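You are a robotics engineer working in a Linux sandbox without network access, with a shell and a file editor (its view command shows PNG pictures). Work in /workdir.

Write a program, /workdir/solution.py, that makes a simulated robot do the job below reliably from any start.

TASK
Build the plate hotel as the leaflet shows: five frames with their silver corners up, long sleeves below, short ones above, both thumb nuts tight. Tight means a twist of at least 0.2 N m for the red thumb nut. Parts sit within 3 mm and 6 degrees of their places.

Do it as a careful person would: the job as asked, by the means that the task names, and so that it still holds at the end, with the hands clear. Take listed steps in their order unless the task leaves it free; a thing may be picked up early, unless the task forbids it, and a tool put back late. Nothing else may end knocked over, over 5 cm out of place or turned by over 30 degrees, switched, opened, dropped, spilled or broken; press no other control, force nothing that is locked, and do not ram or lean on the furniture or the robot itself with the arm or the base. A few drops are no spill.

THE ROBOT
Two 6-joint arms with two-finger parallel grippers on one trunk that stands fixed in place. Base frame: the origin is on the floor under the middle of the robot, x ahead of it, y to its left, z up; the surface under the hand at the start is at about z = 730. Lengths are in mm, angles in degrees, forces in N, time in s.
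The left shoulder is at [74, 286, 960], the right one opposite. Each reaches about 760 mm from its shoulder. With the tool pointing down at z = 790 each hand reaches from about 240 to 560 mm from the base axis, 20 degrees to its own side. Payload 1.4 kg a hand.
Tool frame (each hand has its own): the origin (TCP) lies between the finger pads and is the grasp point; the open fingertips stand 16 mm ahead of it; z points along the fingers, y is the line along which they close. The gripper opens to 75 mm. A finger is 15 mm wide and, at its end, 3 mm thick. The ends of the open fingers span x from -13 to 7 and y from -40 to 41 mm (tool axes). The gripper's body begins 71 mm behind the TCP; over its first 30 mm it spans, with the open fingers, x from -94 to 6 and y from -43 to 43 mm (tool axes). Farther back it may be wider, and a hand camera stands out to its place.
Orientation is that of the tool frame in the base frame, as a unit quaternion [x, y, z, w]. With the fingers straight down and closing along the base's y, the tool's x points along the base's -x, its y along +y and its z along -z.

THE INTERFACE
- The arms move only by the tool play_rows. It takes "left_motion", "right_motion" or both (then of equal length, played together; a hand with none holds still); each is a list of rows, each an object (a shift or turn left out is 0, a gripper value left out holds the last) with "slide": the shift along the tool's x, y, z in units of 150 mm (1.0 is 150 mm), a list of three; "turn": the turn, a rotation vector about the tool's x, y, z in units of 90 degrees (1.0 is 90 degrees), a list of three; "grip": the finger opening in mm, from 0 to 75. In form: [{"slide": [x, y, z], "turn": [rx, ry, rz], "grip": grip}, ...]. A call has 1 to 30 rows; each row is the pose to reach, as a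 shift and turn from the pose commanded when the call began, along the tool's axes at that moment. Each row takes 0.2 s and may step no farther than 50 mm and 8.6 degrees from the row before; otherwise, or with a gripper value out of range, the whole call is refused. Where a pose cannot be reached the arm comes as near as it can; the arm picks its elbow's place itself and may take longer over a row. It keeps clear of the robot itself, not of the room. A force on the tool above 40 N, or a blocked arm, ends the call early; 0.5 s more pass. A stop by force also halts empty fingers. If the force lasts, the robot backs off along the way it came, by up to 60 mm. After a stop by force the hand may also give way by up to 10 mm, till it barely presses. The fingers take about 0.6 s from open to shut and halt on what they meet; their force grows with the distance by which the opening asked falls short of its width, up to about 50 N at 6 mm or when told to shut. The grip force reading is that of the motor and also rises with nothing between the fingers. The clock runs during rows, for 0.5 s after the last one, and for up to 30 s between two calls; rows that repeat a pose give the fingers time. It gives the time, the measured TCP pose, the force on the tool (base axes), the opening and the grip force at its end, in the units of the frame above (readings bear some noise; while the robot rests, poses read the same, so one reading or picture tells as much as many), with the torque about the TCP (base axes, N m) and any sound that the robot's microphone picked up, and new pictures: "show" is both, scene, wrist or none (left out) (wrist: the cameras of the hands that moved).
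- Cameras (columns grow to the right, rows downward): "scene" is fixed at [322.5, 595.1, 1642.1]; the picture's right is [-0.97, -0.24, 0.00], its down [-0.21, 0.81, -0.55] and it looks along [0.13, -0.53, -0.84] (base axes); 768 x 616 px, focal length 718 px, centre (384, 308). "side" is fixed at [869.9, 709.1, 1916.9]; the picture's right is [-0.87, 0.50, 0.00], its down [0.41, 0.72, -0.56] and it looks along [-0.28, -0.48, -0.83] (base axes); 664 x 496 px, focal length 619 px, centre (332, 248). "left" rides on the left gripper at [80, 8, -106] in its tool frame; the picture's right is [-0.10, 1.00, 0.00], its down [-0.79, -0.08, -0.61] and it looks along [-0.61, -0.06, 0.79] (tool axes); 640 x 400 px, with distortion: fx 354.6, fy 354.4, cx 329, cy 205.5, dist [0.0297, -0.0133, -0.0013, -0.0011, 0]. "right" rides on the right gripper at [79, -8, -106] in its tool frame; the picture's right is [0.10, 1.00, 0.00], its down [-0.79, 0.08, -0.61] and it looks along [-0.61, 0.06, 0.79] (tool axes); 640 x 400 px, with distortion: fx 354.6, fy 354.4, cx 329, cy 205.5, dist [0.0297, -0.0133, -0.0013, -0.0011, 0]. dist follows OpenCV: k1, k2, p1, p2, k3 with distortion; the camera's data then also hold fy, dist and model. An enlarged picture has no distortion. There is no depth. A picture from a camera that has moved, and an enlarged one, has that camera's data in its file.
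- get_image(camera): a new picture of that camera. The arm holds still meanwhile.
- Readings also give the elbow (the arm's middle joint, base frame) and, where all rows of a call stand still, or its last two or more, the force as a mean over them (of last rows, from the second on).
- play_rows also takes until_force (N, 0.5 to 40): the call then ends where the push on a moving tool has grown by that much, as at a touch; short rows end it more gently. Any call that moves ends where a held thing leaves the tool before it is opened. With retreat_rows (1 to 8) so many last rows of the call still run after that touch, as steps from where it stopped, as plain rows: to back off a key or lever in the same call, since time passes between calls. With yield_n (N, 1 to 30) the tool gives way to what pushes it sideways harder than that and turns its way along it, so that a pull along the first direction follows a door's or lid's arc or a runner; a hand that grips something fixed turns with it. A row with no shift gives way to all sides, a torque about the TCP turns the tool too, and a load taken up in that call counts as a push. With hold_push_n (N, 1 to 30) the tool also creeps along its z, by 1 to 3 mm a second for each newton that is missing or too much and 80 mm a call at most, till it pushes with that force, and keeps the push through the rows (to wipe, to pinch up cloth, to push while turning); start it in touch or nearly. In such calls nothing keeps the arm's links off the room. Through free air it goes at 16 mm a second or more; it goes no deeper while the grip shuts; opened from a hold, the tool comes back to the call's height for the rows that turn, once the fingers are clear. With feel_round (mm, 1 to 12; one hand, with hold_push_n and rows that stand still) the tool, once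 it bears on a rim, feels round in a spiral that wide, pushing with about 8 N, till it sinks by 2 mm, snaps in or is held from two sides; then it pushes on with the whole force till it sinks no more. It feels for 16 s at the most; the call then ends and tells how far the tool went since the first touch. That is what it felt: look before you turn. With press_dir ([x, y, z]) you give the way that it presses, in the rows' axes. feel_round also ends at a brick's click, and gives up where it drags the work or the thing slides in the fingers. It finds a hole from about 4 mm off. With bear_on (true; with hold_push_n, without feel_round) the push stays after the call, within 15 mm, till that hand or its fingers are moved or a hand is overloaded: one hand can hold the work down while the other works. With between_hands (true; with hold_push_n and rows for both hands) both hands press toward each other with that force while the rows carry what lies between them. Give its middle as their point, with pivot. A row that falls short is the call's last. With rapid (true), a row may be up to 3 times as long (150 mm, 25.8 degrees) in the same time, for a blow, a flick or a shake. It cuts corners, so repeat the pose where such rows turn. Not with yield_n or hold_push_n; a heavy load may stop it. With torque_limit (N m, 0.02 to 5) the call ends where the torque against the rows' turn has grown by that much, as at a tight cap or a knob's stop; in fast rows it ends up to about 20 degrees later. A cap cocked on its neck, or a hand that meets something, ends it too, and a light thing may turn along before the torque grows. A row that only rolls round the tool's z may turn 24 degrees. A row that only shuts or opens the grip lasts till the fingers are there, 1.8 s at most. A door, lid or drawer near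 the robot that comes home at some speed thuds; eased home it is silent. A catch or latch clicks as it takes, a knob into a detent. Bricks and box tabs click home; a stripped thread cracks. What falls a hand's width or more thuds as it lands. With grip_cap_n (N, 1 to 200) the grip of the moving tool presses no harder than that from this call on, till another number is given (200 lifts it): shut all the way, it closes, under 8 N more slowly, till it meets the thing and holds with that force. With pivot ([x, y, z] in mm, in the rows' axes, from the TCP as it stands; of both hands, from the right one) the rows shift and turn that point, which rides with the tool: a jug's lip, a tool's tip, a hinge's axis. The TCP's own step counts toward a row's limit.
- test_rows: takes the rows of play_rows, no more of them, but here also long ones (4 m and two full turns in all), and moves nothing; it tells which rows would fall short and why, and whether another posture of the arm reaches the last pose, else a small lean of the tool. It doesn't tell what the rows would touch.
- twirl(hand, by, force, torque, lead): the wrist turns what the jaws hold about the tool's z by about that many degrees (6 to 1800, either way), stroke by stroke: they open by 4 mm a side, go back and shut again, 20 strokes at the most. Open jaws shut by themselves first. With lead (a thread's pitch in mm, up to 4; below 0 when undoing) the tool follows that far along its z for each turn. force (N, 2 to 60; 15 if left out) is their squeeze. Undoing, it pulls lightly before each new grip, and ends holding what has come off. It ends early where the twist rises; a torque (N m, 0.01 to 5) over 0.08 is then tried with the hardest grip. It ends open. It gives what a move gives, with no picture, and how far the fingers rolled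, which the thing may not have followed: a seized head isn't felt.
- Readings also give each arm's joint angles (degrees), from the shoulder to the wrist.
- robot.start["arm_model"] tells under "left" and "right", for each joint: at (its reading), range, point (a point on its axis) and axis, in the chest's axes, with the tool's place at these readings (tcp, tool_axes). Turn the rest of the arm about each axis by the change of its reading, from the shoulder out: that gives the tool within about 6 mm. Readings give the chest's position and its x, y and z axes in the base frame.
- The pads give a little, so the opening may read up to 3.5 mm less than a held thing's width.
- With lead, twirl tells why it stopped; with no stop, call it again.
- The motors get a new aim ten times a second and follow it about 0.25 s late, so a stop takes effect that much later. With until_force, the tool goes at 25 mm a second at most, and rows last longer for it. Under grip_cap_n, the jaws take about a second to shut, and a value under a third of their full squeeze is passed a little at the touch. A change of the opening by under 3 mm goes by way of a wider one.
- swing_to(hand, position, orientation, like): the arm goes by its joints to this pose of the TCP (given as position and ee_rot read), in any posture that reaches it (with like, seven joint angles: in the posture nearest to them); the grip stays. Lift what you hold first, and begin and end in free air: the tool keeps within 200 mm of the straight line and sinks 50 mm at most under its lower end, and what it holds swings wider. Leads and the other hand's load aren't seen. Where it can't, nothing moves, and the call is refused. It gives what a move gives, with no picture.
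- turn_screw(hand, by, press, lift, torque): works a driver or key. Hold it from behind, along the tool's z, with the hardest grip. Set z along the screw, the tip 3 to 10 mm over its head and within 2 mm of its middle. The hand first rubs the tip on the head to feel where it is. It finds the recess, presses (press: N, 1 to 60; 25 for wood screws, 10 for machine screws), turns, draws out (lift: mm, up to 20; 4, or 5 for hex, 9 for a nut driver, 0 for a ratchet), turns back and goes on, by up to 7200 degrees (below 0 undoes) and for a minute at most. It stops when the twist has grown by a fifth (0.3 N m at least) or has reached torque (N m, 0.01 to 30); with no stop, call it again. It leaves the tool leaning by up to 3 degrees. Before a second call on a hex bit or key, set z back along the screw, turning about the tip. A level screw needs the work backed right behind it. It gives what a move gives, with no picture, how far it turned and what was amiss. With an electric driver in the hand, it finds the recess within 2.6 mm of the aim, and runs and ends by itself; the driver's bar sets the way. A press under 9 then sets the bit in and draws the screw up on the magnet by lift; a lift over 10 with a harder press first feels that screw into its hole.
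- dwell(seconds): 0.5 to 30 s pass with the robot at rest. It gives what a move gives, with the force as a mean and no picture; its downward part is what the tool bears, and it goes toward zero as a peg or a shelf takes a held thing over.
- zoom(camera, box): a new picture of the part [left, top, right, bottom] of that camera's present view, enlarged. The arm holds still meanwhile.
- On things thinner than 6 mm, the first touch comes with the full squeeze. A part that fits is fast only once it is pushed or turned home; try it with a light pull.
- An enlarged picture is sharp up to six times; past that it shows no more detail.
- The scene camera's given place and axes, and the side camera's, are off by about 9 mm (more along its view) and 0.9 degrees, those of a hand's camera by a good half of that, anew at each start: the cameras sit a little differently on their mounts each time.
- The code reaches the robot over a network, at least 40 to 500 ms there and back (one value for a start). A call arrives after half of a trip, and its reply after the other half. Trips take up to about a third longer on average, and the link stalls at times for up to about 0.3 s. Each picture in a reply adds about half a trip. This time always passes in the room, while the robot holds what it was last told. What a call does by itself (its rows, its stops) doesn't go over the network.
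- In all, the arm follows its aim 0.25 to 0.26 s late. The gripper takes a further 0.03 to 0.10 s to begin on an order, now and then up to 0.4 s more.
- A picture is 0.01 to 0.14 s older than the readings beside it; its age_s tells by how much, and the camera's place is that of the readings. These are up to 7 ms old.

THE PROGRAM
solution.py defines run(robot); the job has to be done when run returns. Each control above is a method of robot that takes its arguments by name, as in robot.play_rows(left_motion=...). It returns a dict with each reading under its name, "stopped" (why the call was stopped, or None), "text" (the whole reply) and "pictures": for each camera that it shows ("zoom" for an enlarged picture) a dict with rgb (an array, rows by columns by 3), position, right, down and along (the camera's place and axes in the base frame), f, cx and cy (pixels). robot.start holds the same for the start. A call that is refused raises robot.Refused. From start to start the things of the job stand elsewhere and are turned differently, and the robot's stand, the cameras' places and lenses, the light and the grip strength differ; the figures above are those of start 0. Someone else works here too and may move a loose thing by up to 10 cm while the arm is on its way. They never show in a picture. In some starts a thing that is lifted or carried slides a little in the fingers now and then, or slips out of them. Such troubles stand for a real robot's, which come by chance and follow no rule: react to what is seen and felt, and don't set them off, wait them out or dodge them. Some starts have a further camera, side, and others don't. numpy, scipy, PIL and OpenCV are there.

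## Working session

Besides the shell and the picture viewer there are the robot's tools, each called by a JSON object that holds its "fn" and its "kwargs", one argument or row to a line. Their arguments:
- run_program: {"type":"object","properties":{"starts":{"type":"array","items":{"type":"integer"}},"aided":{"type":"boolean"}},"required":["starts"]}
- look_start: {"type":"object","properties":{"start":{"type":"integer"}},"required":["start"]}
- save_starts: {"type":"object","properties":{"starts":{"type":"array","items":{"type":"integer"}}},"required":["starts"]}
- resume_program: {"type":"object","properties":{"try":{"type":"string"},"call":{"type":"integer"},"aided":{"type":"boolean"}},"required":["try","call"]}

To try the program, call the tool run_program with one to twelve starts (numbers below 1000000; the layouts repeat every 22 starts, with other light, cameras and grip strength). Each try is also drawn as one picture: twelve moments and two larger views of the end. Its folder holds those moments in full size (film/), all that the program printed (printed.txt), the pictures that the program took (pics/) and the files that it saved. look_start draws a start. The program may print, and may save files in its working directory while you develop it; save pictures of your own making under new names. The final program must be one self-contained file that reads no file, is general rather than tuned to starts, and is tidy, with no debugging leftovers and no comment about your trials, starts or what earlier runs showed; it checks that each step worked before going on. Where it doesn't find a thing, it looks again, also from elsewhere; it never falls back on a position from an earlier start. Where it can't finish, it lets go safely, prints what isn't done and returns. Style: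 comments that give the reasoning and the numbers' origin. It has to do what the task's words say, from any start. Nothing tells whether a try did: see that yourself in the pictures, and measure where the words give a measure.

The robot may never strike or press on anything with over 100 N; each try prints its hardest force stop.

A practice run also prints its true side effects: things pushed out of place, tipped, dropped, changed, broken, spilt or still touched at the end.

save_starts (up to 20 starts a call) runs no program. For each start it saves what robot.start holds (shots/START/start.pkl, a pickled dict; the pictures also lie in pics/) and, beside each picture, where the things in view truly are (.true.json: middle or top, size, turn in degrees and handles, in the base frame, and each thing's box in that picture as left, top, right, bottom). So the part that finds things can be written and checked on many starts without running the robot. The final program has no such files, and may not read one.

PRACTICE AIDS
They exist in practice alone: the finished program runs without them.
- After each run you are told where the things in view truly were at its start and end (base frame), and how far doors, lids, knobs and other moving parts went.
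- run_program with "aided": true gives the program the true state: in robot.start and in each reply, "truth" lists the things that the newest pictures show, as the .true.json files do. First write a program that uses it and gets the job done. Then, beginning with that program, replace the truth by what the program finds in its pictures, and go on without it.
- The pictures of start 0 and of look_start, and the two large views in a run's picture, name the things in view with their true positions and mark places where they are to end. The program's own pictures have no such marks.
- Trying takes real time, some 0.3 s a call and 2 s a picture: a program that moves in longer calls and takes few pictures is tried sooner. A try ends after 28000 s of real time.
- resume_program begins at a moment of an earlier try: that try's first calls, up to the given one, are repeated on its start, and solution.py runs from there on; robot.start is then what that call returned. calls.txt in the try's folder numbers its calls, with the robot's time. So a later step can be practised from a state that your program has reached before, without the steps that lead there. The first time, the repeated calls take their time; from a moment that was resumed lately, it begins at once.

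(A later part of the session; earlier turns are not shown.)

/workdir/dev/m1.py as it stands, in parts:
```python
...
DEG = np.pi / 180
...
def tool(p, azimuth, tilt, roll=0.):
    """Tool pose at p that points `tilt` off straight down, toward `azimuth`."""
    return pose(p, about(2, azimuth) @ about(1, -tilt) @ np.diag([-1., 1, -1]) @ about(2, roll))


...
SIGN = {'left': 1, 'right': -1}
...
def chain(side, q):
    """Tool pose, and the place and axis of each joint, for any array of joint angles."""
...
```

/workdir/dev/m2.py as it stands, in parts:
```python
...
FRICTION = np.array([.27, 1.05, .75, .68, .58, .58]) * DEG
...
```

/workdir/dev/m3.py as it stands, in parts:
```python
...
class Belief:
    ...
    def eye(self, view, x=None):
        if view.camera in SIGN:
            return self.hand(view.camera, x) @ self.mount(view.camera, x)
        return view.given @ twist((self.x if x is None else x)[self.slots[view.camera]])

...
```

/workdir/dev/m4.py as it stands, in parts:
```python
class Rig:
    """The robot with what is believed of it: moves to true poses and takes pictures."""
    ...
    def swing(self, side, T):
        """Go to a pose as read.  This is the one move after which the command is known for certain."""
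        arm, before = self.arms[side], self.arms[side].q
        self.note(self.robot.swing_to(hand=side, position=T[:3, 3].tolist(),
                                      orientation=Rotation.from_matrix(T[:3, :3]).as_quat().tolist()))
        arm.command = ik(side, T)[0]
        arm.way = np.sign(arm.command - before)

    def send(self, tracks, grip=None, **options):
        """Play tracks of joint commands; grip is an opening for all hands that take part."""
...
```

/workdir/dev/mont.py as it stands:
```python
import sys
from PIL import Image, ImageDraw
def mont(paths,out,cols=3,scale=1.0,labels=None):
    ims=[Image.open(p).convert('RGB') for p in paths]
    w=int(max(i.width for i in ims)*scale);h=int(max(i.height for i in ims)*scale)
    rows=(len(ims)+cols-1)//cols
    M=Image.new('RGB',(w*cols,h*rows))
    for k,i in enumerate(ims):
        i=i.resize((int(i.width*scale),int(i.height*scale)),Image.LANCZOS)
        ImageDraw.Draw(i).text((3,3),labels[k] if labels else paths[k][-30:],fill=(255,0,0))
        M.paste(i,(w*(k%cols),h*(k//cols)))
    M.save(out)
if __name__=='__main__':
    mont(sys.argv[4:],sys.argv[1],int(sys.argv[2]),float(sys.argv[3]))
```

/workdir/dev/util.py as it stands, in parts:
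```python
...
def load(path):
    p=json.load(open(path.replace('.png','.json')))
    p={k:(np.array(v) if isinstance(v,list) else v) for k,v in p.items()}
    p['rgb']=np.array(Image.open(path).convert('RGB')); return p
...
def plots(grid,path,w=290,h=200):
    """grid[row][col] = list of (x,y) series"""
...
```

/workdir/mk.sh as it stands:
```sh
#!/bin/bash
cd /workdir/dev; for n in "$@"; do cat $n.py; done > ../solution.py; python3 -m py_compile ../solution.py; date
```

{"fn": "run_program", "kwargs": {
  "starts": [9],
  "aided": true
}}

```text
start 9: the program ran to its end; ended at 106 s after 79 calls; force stops 0; side effects: none; picture: runs/012_start9/film.png
truly, at the start (base frame, mm): hotel base middle [454.0, 6.0, 837.0], turned -90.0 degrees; plate frame middle [539.0, 243.0, 739.0], turned -85.0 degrees; long sleeve middle [552.0, -61.0, 750.0], turned 6.0 degrees; long sleeve middle [315.0, 80.0, 756.0], turned 40.0 degrees; plate frame middle [688.0, -276.0, 739.0], turned 72.0 degrees; long sleeve middle [582.0, 18.0, 750.0], turned 32.0 degrees; long sleeve middle [323.0, -147.0, 750.0], turned -149.0 degrees; plate frame middle [405.0, 304.0, 739.0], turned -86.0 degrees; short sleeve middle [367.0, -21.0, 742.0], turned -81.0 degrees; short sleeve middle [228.0, 103.0, 742.0], turned 135.0 degrees; plate frame middle [405.0, -220.0, 739.0], turned -89.0 degrees; short sleeve middle [259.0, -235.0, 742.0], turned 166.0 degrees; short sleeve middle [597.0, -61.0, 742.0], turned -68.0 degrees; plate frame middle [278.0, 267.0, 739.0], turned -85.0 degrees; red thumb nut middle [590.0, -124.0, 738.0], turned 159.0 degrees; red thumb nut middle [312.0, -202.0, 738.0], turned -153.0 degrees
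truly, at the end (base frame, mm): hotel base middle [454.0, 6.0, 837.0], turned -90.0 degrees; plate frame middle [539.0, 243.0, 739.0], turned -85.0 degrees; long sleeve middle [552.0, -61.0, 750.0], turned 6.0 degrees; long sleeve middle [315.0, 80.0, 756.0], turned 40.0 degrees; plate frame middle [688.0, -276.0, 739.0], turned 72.0 degrees; long sleeve middle [582.0, 18.0, 750.0], turned 32.0 degrees; long sleeve middle [454.0, -77.0, 776.0], turned -174.0 degrees; plate frame middle [454.0, 6.0, 753.0], turned -90.0 degrees; short sleeve middle [367.0, -21.0, 742.0], turned -81.0 degrees; short sleeve middle [228.0, 103.0, 742.0], turned 135.0 degrees; plate frame middle [405.0, -220.0, 739.0], turned -89.0 degrees; short sleeve middle [259.0, -235.0, 742.0], turned 166.0 degrees; short sleeve middle [597.0, -61.0, 742.0], turned -68.0 degrees; plate frame middle [278.0, 267.0, 739.0], turned -85.0 degrees; red thumb nut middle [590.0, -124.0, 738.0], turned 159.0 degrees; red thumb nut middle [312.0, -202.0, 738.0], turned -153.0 degrees
4.82   5.97 837.17] est-true [ 0.82 -0.03  0.17] yaw 0.2 tilt 0.0 0
trim 1.9304277717210607
4 off [-0.2  -1.56 -1.77] lag [ 0.04  0.27  0.25 -0.06  0.04 -0.08] [-4.3, 2.7, -3.1]
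12 off [ 0.41 -1.78 -2.12] lag [ 0.11  0.57  1.27 -0.96 -0.1  -0.04] [-0.9, -1.3, 8.0]
30 off [-0.08 -1.64 -2.48] lag [ 0.18  2.43  2.22 -2.03 -0.   -0.11] [-2.2, -0.6, 13.4]
60 off [-0.53 -1.42 -4.96] lag [ 0.18  5.41  3.65 -4.18 -0.09 -0.44] [-7.5, 1.7, 20.7]
on rod t=60 frame est [454.21   3.84 951.61] est-true [ 0.21  0.84 -1.39] yaw -0.6 tilt 4.4 3
 t=60 base est [454.82   5.97 837.17] est-true [ 0.82 -0.03  0.17] yaw 0.2 tilt 0.0 0
 thud
[{'name': 'hotel base', 'centre': [454.0, 6.0, 837.0], 'size': [204.0, 104.0, 214.0], 'yaw': -90.0, 'tilt': 0, 'foot_top_z': [730.0, 944.0]}, {'name': 'plate frame', 'centre': [454.0, 6.0, 753.0], 'size': [198.0, 94.0, 18.0], 'yaw': -90.0, 'tilt': 0, 'foot_top_z': [744.0, 762.0]}]
trim 0.8458408730170739
opening 16.7 57.0
lag after lift [-0.02  0.1   0.11 -0.04  0.12  0.26] [-0.03 -0.19  0.   -0.3   0.02 -0.03]
held t=82 long est [ 320.62 -145.58  985.  ] est-true [ 1.62 -0.58 -0.  ] yaw -148.0 tilt 0.6 0
at rod t=88 long est [453.66 -76.69 965.56] est-true [ 0.66 -0.69  0.56] yaw -159.0 tilt 0.1 1
 t=88 base est [454.92   6.13 837.25] est-true [0.92 0.13 0.25] yaw 0.2 tilt 0.1 0
trim 0.3435724438827689
at rod t=91 long est [454.33 -78.08 969.52] est-true [ 0.33 -0.08  0.52] yaw -159.0 tilt 0.4 0
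 t=91 base est [454.93   6.12 837.26] est-true [0.93 0.12 0.26] yaw 0.2 tilt 0.1 0
trim 0.5832572884789599
4 off [ 0.02  0.29 -2.31] lag [-0.02  0.26 -0.05  0.12  0.18  0.07] [2.5, 2.3, 0.7]
12 off [  0.37   0.16 -11.51] lag [ 0.07  0.39 -0.35  0.47  0.31  0.13] [2.1, 2.9, 1.0]
40 off [ -0.03   0.79 -37.01] lag [-0.04  0.29 -0.    0.09  0.32  0.26] [0.8, 0.5, 0.5]
75 off [ -0.6    1.06 -71.6 ] lag [-0.04  0.67 -0.34  0.28  0.15 -0.22] [0.6, -0.2, 0.5]
on rod t=102 long est [454.74 -76.74 892.65] est-true [-0.26  1.26 -0.35] yaw -159.0 tilt 0.7 1
 t=102 base est [454.93   6.12 837.26] est-true [0.93 0.12 0.26] yaw 0.2 tilt 0.1 0
 thud
[{'name': 'hotel base', 'centre': [454.0, 6.0, 837.0], 'size': [204.0, 104.0, 214.0], 'yaw': -90.0, 'tilt': 0, 'foot_top_z': [730.0, 944.0]}, {'name': 'long sleeve', 'centre': [454.0, -77.0, 776.0], 'size': [18.0, 18.0, 40.0], 'yaw': -174.0, 'tilt': 0, 'foot_top_z': [756.0, 796.0]}, {'name': 'plate frame', 'centre': [454.0, 6.0, 753.0], 'size': [198.0, 94.0, 18.0], 'yaw': -90.0, 'tilt': 0, 'foot_top_z': [744.0, 762.0]}]
```

```bash
cd /workdir/runs/012_start9; head -14 printed.txt; ls *.jpg; python3 /workdir/dev/mont.py /workdir/dev/m1.png 2 .7 d005* d006* d007* d008*
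```

```text
left [-0.33 -5.72  0.47 -0.41 -0.17 -0.18] [-0.31 -5.73  2.83 -4.17 -0.13 -0.47]
right [ 4.51  0.68 -3.11 -0.01 -0.14  0.71] [-0.95 -0.95  0.05  0.02 -2.23 -0.24]
trim 2.042604436387198
opening 46.5 57.1
lag after lift [ 0.01  0.09  0.22  0.36 -0.08  0.49] [ 0.01  0.16 -0.05  0.12  0.04 -0.04]
held t=34 frame est [420.1  247.92 987.57] est-true [ 1.1  -2.08 -1.43] yaw 0.0 tilt 1.3 1
at rod t=40 frame est [451.88  -1.83 958.29] est-true [0.88 2.17 0.29] yaw -0.1 tilt 0.2 0
 t=40 base est [454.84   5.95 837.15] est-true [ 0.84 -0.05  0.15] yaw 0.2 tilt 0.0 0
trim 1.43815660435433
at rod t=46 frame est [454.29   5.12 960.92] est-true [ 0.29  1.12 -0.08] yaw 0.2 tilt 2.9 3
 t=46 base est [454.82   5.97 837.17] est-true [ 0.82 -0.03  0.17] yaw 0.2 tilt 0.0 0
trim 1.9304277717210607
4 off [-0.2  -1.56 -1.77] lag [ 0.04  0.27  0.25 -0.06  0.04 -0.08] [-4.3, 2.7, -3.1]
12 off [ 0.41 -1.78 -2.12] lag [ 0.11  0.57  1.27 -0.96 -0.1  -0.04] [-0.9, -1.3, 8.0]
d001_hover.jpg
d002_held.jpg
d003_rodleft.jpg
d004_rodright.jpg
d005_rodleft.jpg
d006_zoomleft.jpg
d007_rodright.jpg
d008_zoomright.jpg
d009_hover.jpg
d010_held.jpg
d011_rodright.jpg
d012_rodleft.jpg
d013_rodright.jpg
d014_zoomright.jpg
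d015_rodleft.jpg
d016_zoomleft.jpg
```

View /workdir/dev/m1.png

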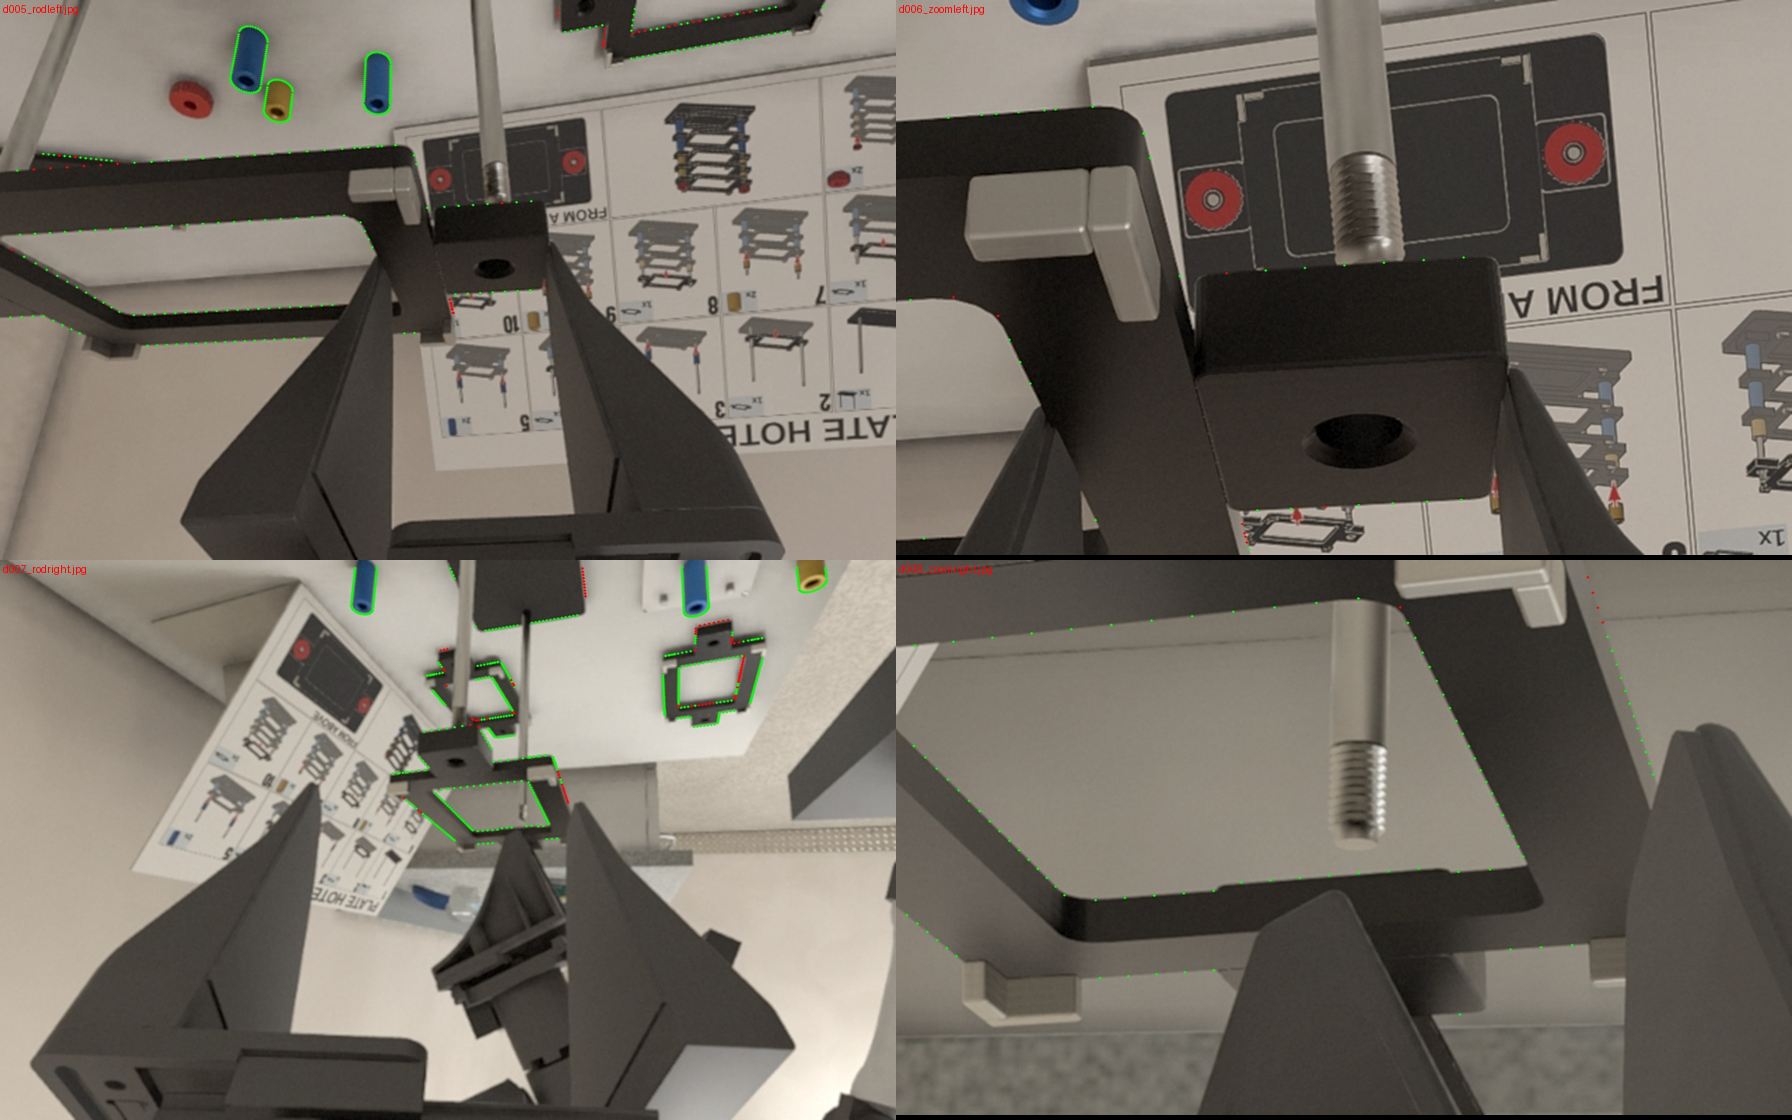

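```bash
cd /workdir; cat > dev/a10.py <<'EOF'
import sys;sys.path.insert(0,'/workdir/dev')
from m1 import *
import pickle
np.set_printoptions(precision=2,suppress=True,linewidth=200,formatter={'float':lambda v:'%5.2f'%v})
L=pickle.load(open(sys.argv[1]+'/log.pkl','rb'));s=sys.argv[2];t0,t1=map(float,sys.argv[3:5])
for a,b in zip(L,L[1:]):
    if t0<=b['t']<=t1: A,B=a[s],b[s];print('%5.1f %-11s'%(b['t'],b['tag']),'dcmd',(B['cmd']-A['cmd'])/DEG,'dq',(B['q']-A['q'])/DEG,'lag',(B['cmd']-B['q']-B['lead'])/DEG)
EOF
python3 dev/a10.py runs/012_start9 left 24 52;python3 dev/a10.py runs/012_start9 right 85 95
```

```text
 24.8 down        dcmd [-10.86 11.15  3.05 -14.94 -5.09 -10.10] dq [-10.25 10.73  3.30 -15.22 -3.76 -8.89] lag [-0.28  1.21  0.74 -0.76 -0.73 -0.77]
 26.4 down        dcmd [-0.21  1.64  0.26 -1.86 -0.21 -0.15] dq [-0.19  1.22  0.16 -1.15 -0.37 -0.46] lag [-0.30  1.57  0.85 -1.45 -0.51 -0.39]
 27.3 trim0 2.17  dcmd [-0.06  0.44  0.00 -0.54 -0.04  0.00] dq [-0.08  0.02  0.01 -0.03 -0.12  0.06] lag [-0.27  1.81  0.80 -1.42 -0.45 -0.51]
 28.3 trim1 2.07  dcmd [-0.03  0.42  0.00 -0.53  0.00  0.00] dq [-0.00  0.01 -0.03  0.01 -0.00 -0.00] lag [-0.30  2.22  0.83 -1.96 -0.45 -0.51]
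 29.9 grip        dcmd [ 0.00  0.00  0.00  0.00  0.00  0.00] dq [ 0.00  0.14 -0.12 -0.28 -0.12 -0.10] lag [-0.30  2.07  0.95 -1.68 -0.33 -0.42]
 31.7 lift        dcmd [ 0.00 -7.63 -2.99  6.23 -0.00 -0.00] dq [-0.04 -3.87 -1.13  3.47 -0.63  0.08] lag [-0.26 -0.91 -0.41  1.88 -0.66 -0.09]
 34.3 lift        dcmd [ 0.00 -20.34 -33.26 54.13  2.22  0.01] dq [-0.03 -20.49 -33.07 54.42  1.26  0.07] lag [-0.22 -0.82 -0.53  0.68  0.25 -0.15]
 38.5 carry       dcmd [-35.14 25.56 -32.91 11.09 -13.70 -30.55] dq [-35.21 23.54 -32.62 11.53 -12.17 -30.16] lag [-0.16  1.41 -0.83  0.74 -0.82 -0.53]
 40.5 carry       dcmd [ 0.00 -3.19 10.76 -9.47 -0.26  0.01] dq [-0.09 -0.59  9.02 -8.22 -0.36 -0.28] lag [-0.11 -1.31  0.95 -0.53 -0.62 -0.27]
 43.0 trim0 8.44  dcmd [ 0.00 -0.91  0.85 -0.37 -2.22  1.23] dq [ 0.02 -0.44  0.19 -0.05 -1.65 -0.02] lag [-0.12 -1.69  1.54 -0.89 -1.10  0.99]
 43.9 trim1 2.97  dcmd [ 0.00 -0.44  0.66 -0.41 -0.60  0.53] dq [ 0.02 -0.51  0.95 -0.44 -0.76  0.74] lag [-0.14 -1.62  1.24 -0.88 -0.91  0.78]
 44.9 trim2 2.08  dcmd [-0.07 -0.17  0.15 -0.44  0.00  0.00] dq [-0.06  0.07 -0.18  0.03 -0.33  0.00] lag [-0.15 -1.87  1.57 -1.35 -0.57  0.78]
 45.8 trim3 2.11  dcmd [ 0.00 -0.19  0.25 -0.40  1.64  0.00] dq [ 0.01 -0.69  0.83 -0.97  0.48  0.15] lag [-0.16 -1.36  1.00 -0.73  0.57  0.64]
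 49.4 trim0 1.62  dcmd [ 0.00  0.00  0.37 -0.31  0.00  0.00] dq [ 0.00 -0.05  0.09 -0.26  0.16  0.12] lag [-0.16 -1.31  1.29 -0.76  0.40  0.53]
 50.4 trim1 1.79  dcmd [ 0.00  0.00  0.27 -0.08  0.00  0.00] dq [ 0.04 -0.11  0.98 -0.52  0.07 -0.02] lag [-0.20 -1.20  0.57 -0.34  0.32  0.54]
 51.3 trim2 2.39  dcmd [ 0.00 -0.26  0.00 -0.22  0.00  0.00] dq [-0.02  0.07 -0.18  0.01 -0.06  0.01] lag [-0.18 -1.53  0.75 -0.56  0.38  0.54]
 86.3 carry       dcmd [-1.24 37.93 -47.35 12.50  5.04  8.56] dq [-0.80 36.07 -47.23 12.85  4.08  8.42] lag [-0.28  1.10 -0.85  0.50  0.69  0.67]
 88.2 carry       dcmd [-0.35 -3.71 11.63 -9.88  0.13  0.02] dq [-0.34 -0.73  9.71 -8.47  0.24  0.25] lag [-0.29 -1.89  1.10 -0.85  0.54  0.41]
 90.8 trim0 2.70  dcmd [-0.18 -0.55  0.00 -0.14  0.00 -1.49] dq [-0.16 -0.81  0.39 -0.37 -0.01 -0.36] lag [-0.30 -1.05  0.58 -0.57  0.56 -0.66]
 94.4 trim0 0.91  dcmd [-0.01 -0.05  0.00 -0.18  0.00 -0.16] dq [-0.05  0.08 -0.14  0.11  0.11  0.05] lag [-0.27 -1.18  0.72 -0.86  0.45 -0.88]
```

```bash
cd /workdir; cat > dev/a11.py <<'EOF'
import sys;sys.path.insert(0,'/workdir/dev')
from m1 import *
import pickle,glob
from util import plots
np.set_printoptions(precision=2,suppress=True,linewidth=200)
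def tau(s,q,F,M):
    T,P,A=chain(s,q);return -(np.cross(A,T[:3,3]-P)/1000@F+A@M)
G=[]
for f in ('runs/009_start9','runs/009_start2'):
    X=[];Y=[]
    for l in pickle.load(open(f+'/log.pkl','rb')):
        if l.get('side')=='right' and l['tag']!='big' and l['tag']:
            r=l['r'];q=np.radians(np.array(r['right_joint angles'])[[0,1,3,4,5,6]]-[0,0,90,0,90,0])
            X.append((l['cmd']-q)/DEG);Y.append(-tau('right',q,r['right_ft_force'],r['right_wrist_torque']))
    X,Y=np.array(X),np.array(Y);G.append([[(X[:,j],Y[:,j])]*3 for j in range(6)])
L=pickle.load(open('runs/012_start9/log.pkl','rb'))
X=np.array([(l['left']['cmd']-l['left']['q'])/DEG for l in L]);Y=np.array([-tau('left',l['left']['q'],l['left']['F'],l['left']['M']) for l in L]);G.append([[(X[:,j],Y[:,j])]*3 for j in range(6)])
print([np.polyfit(X[:,j]*DEG,Y[:,j],1) for j in range(6)])
plots(G,'dev/m1.png',w=260,h=220)
EOF
python3 dev/a11.py
```

```text
[array([-20.99,  -0.06]), array([-39.07,  -0.23]), array([-68.62,   0.02]), array([6.3 , 0.14]), array([-1.26, -0.04]), array([-6.93, -0.01])]
```

View /workdir/dev/m1.png

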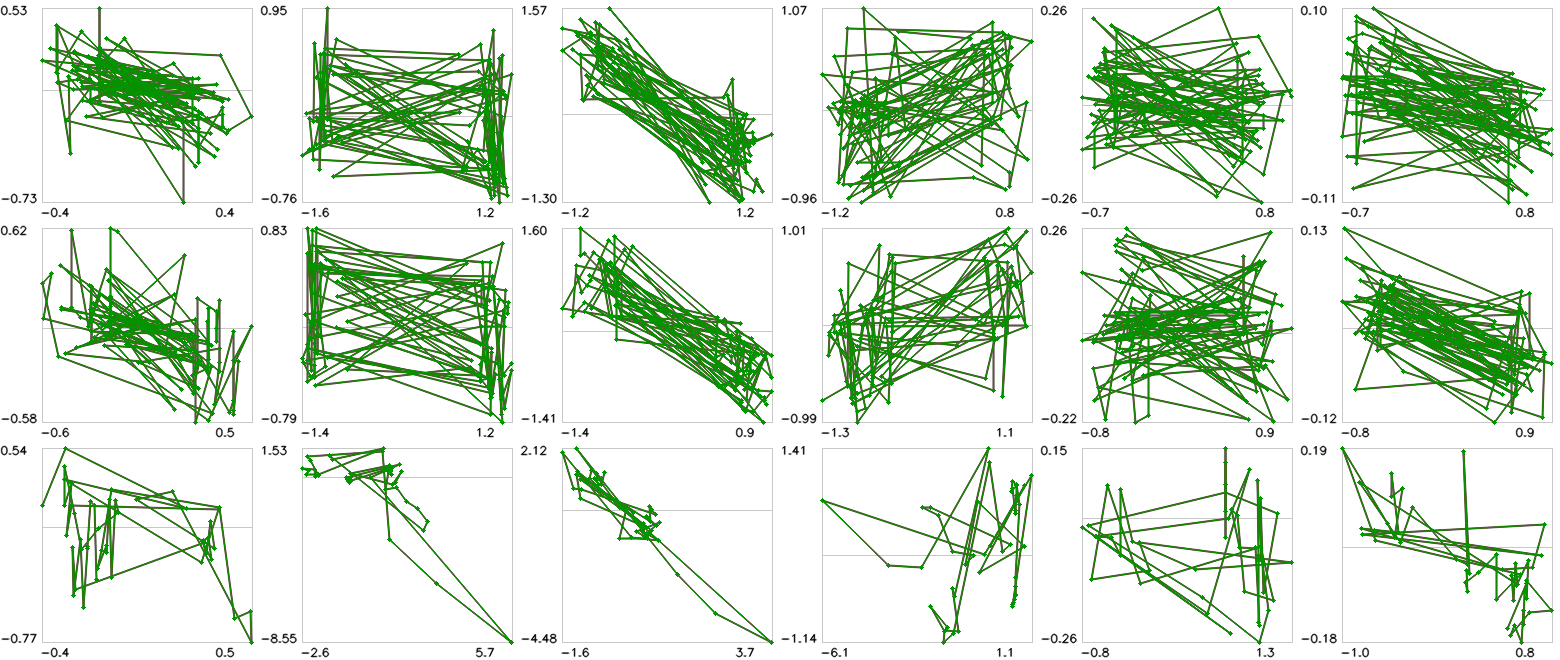

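```bash
cd /workdir; cat > dev/e8.py <<'EOF'

def run(robot):
    rig=Rig(robot)
    for s in SIGN: rig.swing(s,tool([440,230*SIGN[s],970],0,25*DEG))
    q0={s:rig.arms[s].command.copy() for s in SIGN};out=[]
    def play(tag,a,b):
        rig.send({'left':[q0['left']+o*DEG for o in a],'right':[q0['right']+o*DEG for o in b]})
        out.append((tag,a[-1],[(rig.arms[s].q-q0[s])/DEG for s in SIGN],[rig.arms[s].read_pose for s in SIGN],[rig.reply[s+'_joint angles'] for s in SIGN]))
    E=np.eye(6);z=np.zeros(6)
    for j,d in ((2,.05),(4,.05),(3,.06)):
        w=FRICTION[j]/DEG;u=E[j]
        for o in (-3*u,-u,w*u+.3*u): play('pre',[o],[o])
        for k in range(22):
            o=(w+.3+d*k)*u;play('r%d'%j,[o],[o+3*E[5],o])
    u=np.array([0,-.5,1,-.55,0,0]);w=np.sign(u)*FRICTION/DEG
    for o in (-3*u-w,w): play('pre',[o],[o])
    for k in range(22):
        o=w+.12*k*u;play('null',[o],[o+3*E[5],o])
    pickle.dump(out,open('log.pkl','wb'))
EOF
./mk.sh m1 m2 m3 m4 dbg e8
```

```text
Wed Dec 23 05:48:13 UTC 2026
```

{"fn": "run_program", "kwargs": {
  "starts": [9],
  "aided": true
}}

```text
start 9: the program ran to its end; ended at 116 s after 101 calls; force stops 0; side effects: none; picture: runs/013_start9/film.png
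truly, at the start (base frame, mm): hotel base middle [454.0, 6.0, 837.0], turned -90.0 degrees; plate frame middle [539.0, 243.0, 739.0], turned -85.0 degrees; long sleeve middle [552.0, -61.0, 750.0], turned 6.0 degrees; long sleeve middle [315.0, 80.0, 756.0], turned 40.0 degrees; plate frame middle [688.0, -276.0, 739.0], turned 72.0 degrees; long sleeve middle [582.0, 18.0, 750.0], turned 32.0 degrees; long sleeve middle [323.0, -147.0, 750.0], turned -149.0 degrees; plate frame middle [405.0, 304.0, 739.0], turned -86.0 degrees; short sleeve middle [367.0, -21.0, 742.0], turned -81.0 degrees; short sleeve middle [228.0, 103.0, 742.0], turned 135.0 degrees; plate frame middle [405.0, -220.0, 739.0], turned -89.0 degrees; short sleeve middle [259.0, -235.0, 742.0], turned 166.0 degrees; short sleeve middle [597.0, -61.0, 742.0], turned -68.0 degrees; plate frame middle [278.0, 267.0, 739.0], turned -85.0 degrees; red thumb nut middle [590.0, -124.0, 738.0], turned 159.0 degrees; red thumb nut middle [312.0, -202.0, 738.0], turned -153.0 degrees
truly, at the end (base frame, mm): hotel base middle [454.0, 6.0, 837.0], turned -90.0 degrees; plate frame middle [539.0, 243.0, 739.0], turned -85.0 degrees; long sleeve middle [552.0, -61.0, 750.0], turned 6.0 degrees; long sleeve middle [315.0, 80.0, 756.0], turned 40.0 degrees; plate frame middle [688.0, -276.0, 739.0], turned 72.0 degrees; long sleeve middle [582.0, 18.0, 750.0], turned 32.0 degrees; long sleeve middle [323.0, -147.0, 750.0], turned -149.0 degrees; plate frame middle [405.0, 304.0, 739.0], turned -86.0 degrees; short sleeve middle [367.0, -21.0, 742.0], turned -81.0 degrees; short sleeve middle [228.0, 103.0, 742.0], turned 135.0 degrees; plate frame middle [405.0, -220.0, 739.0], turned -89.0 degrees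; short sleeve middle [259.0, -235.0, 742.0], turned 166.0 degrees; short sleeve middle [597.0, -61.0, 742.0], turned -68.0 degrees; plate frame middle [278.0, 267.0, 739.0], turned -85.0 degrees; red thumb nut middle [590.0, -124.0, 738.0], turned 159.0 degrees; red thumb nut middle [312.0, -202.0, 738.0], turned -153.0 degrees
```

```bash
cd /workdir; cat > dev/a12.py <<'EOF'
import sys;sys.path.insert(0,'/workdir/dev')
from m1 import *
import pickle
from util import plots
L=pickle.load(open('runs/013_start9/log.pkl','rb'));G=[]
for tag in ('r2','r4','r3','null'):
    D=[l for l in L if l[0]==tag];k=np.arange(len(D));Q=np.array([l[4] for l in D])[:,:,[0,1,3,4,5,6]];Q[:,0,[0,4,5]]*=-1;Q-=Q[0];C=np.array([l[1] for l in D]);C-=C[0]
    G.append([[(k,Q[:,0,j]),(k,Q[:,1,j]),(k,C[:,j])] for j in range(6)])
plots(G,'dev/m1.png',w=250,h=190)
EOF
python3 dev/a12.py
```

```text
(no output)
```

View /workdir/dev/m1.png

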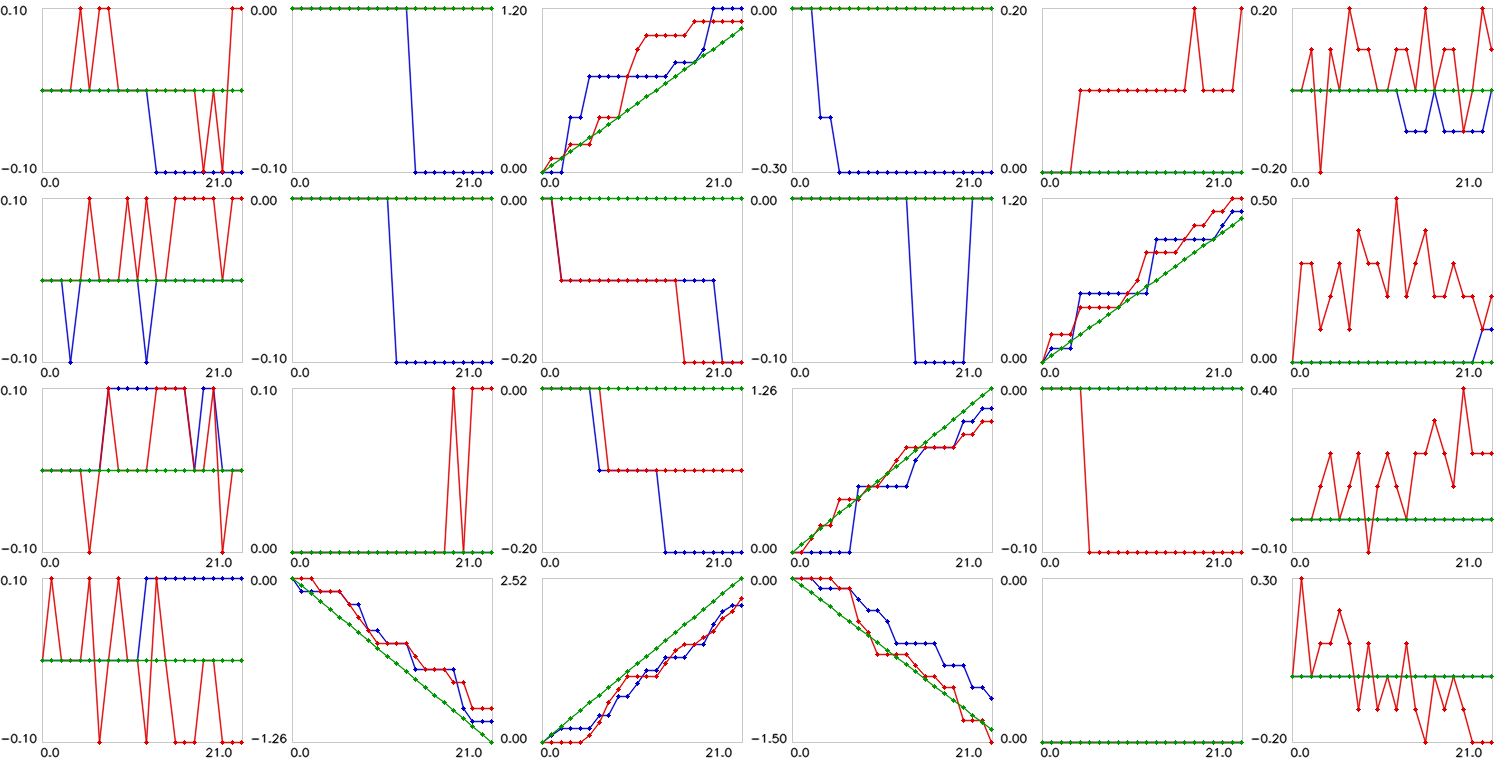

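```bash
cd /workdir; ls; ls dev; cat mk.sh; wc -l dev/*.py
```

```text
__pycache__
dev
mk.sh
pics
runs
shots
solution.py
start0
a1.py
a10.py
a11.py
a12.py
a2.py
a3.py
a4.py
a5.py
a6.py
a7.py
a8.py
a9.py
cal20.pkl
cal26.pkl
cal4.pkl
dbg.py
e1.py
e2.py
e3.py
e4.py
e5.py
e6.py
e7.py
e8.py
f1.py
f2.py
finger.pkl
he.pkl
k1.py
kin.py
lib0.py
m1.png
m1.py
m2.png
m2.py
m2x.py
m3.png
m3.py
m4.png
m4.py
mont.py
t1.py
t2.py
t3.py
util.py
vis0.py
x0.py
#!/bin/bash
cd /workdir/dev; for n in "$@"; do cat $n.py; done > ../solution.py; python3 -m py_compile ../solution.py; date
   36 dev/a1.py
    7 dev/a10.py
   19 dev/a11.py
    9 dev/a12.py
   28 dev/a2.py
   12 dev/a3.py
   24 dev/a4.py
   19 dev/a5.py
   34 dev/a6.py
   16 dev/a7.py
   19 dev/a8.py
   11 dev/a9.py
   23 dev/dbg.py
   21 dev/e1.py
   27 dev/e2.py
   21 dev/e3.py
   20 dev/e4.py
   16 dev/e5.py
   24 dev/e6.py
   21 dev/e7.py
   19 dev/e8.py
   21 dev/f1.py
   61 dev/f2.py
   30 dev/k1.py
   30 dev/kin.py
   79 dev/lib0.py
  130 dev/m1.py
   66 dev/m2.py
   63 dev/m2x.py
  429 dev/m3.py
  125 dev/m4.py
   14 dev/mont.py
    9 dev/t1.py
   17 dev/t2.py
   11 dev/t3.py
   32 dev/util.py
  107 dev/vis0.py
   56 dev/x0.py
 1706 total
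```

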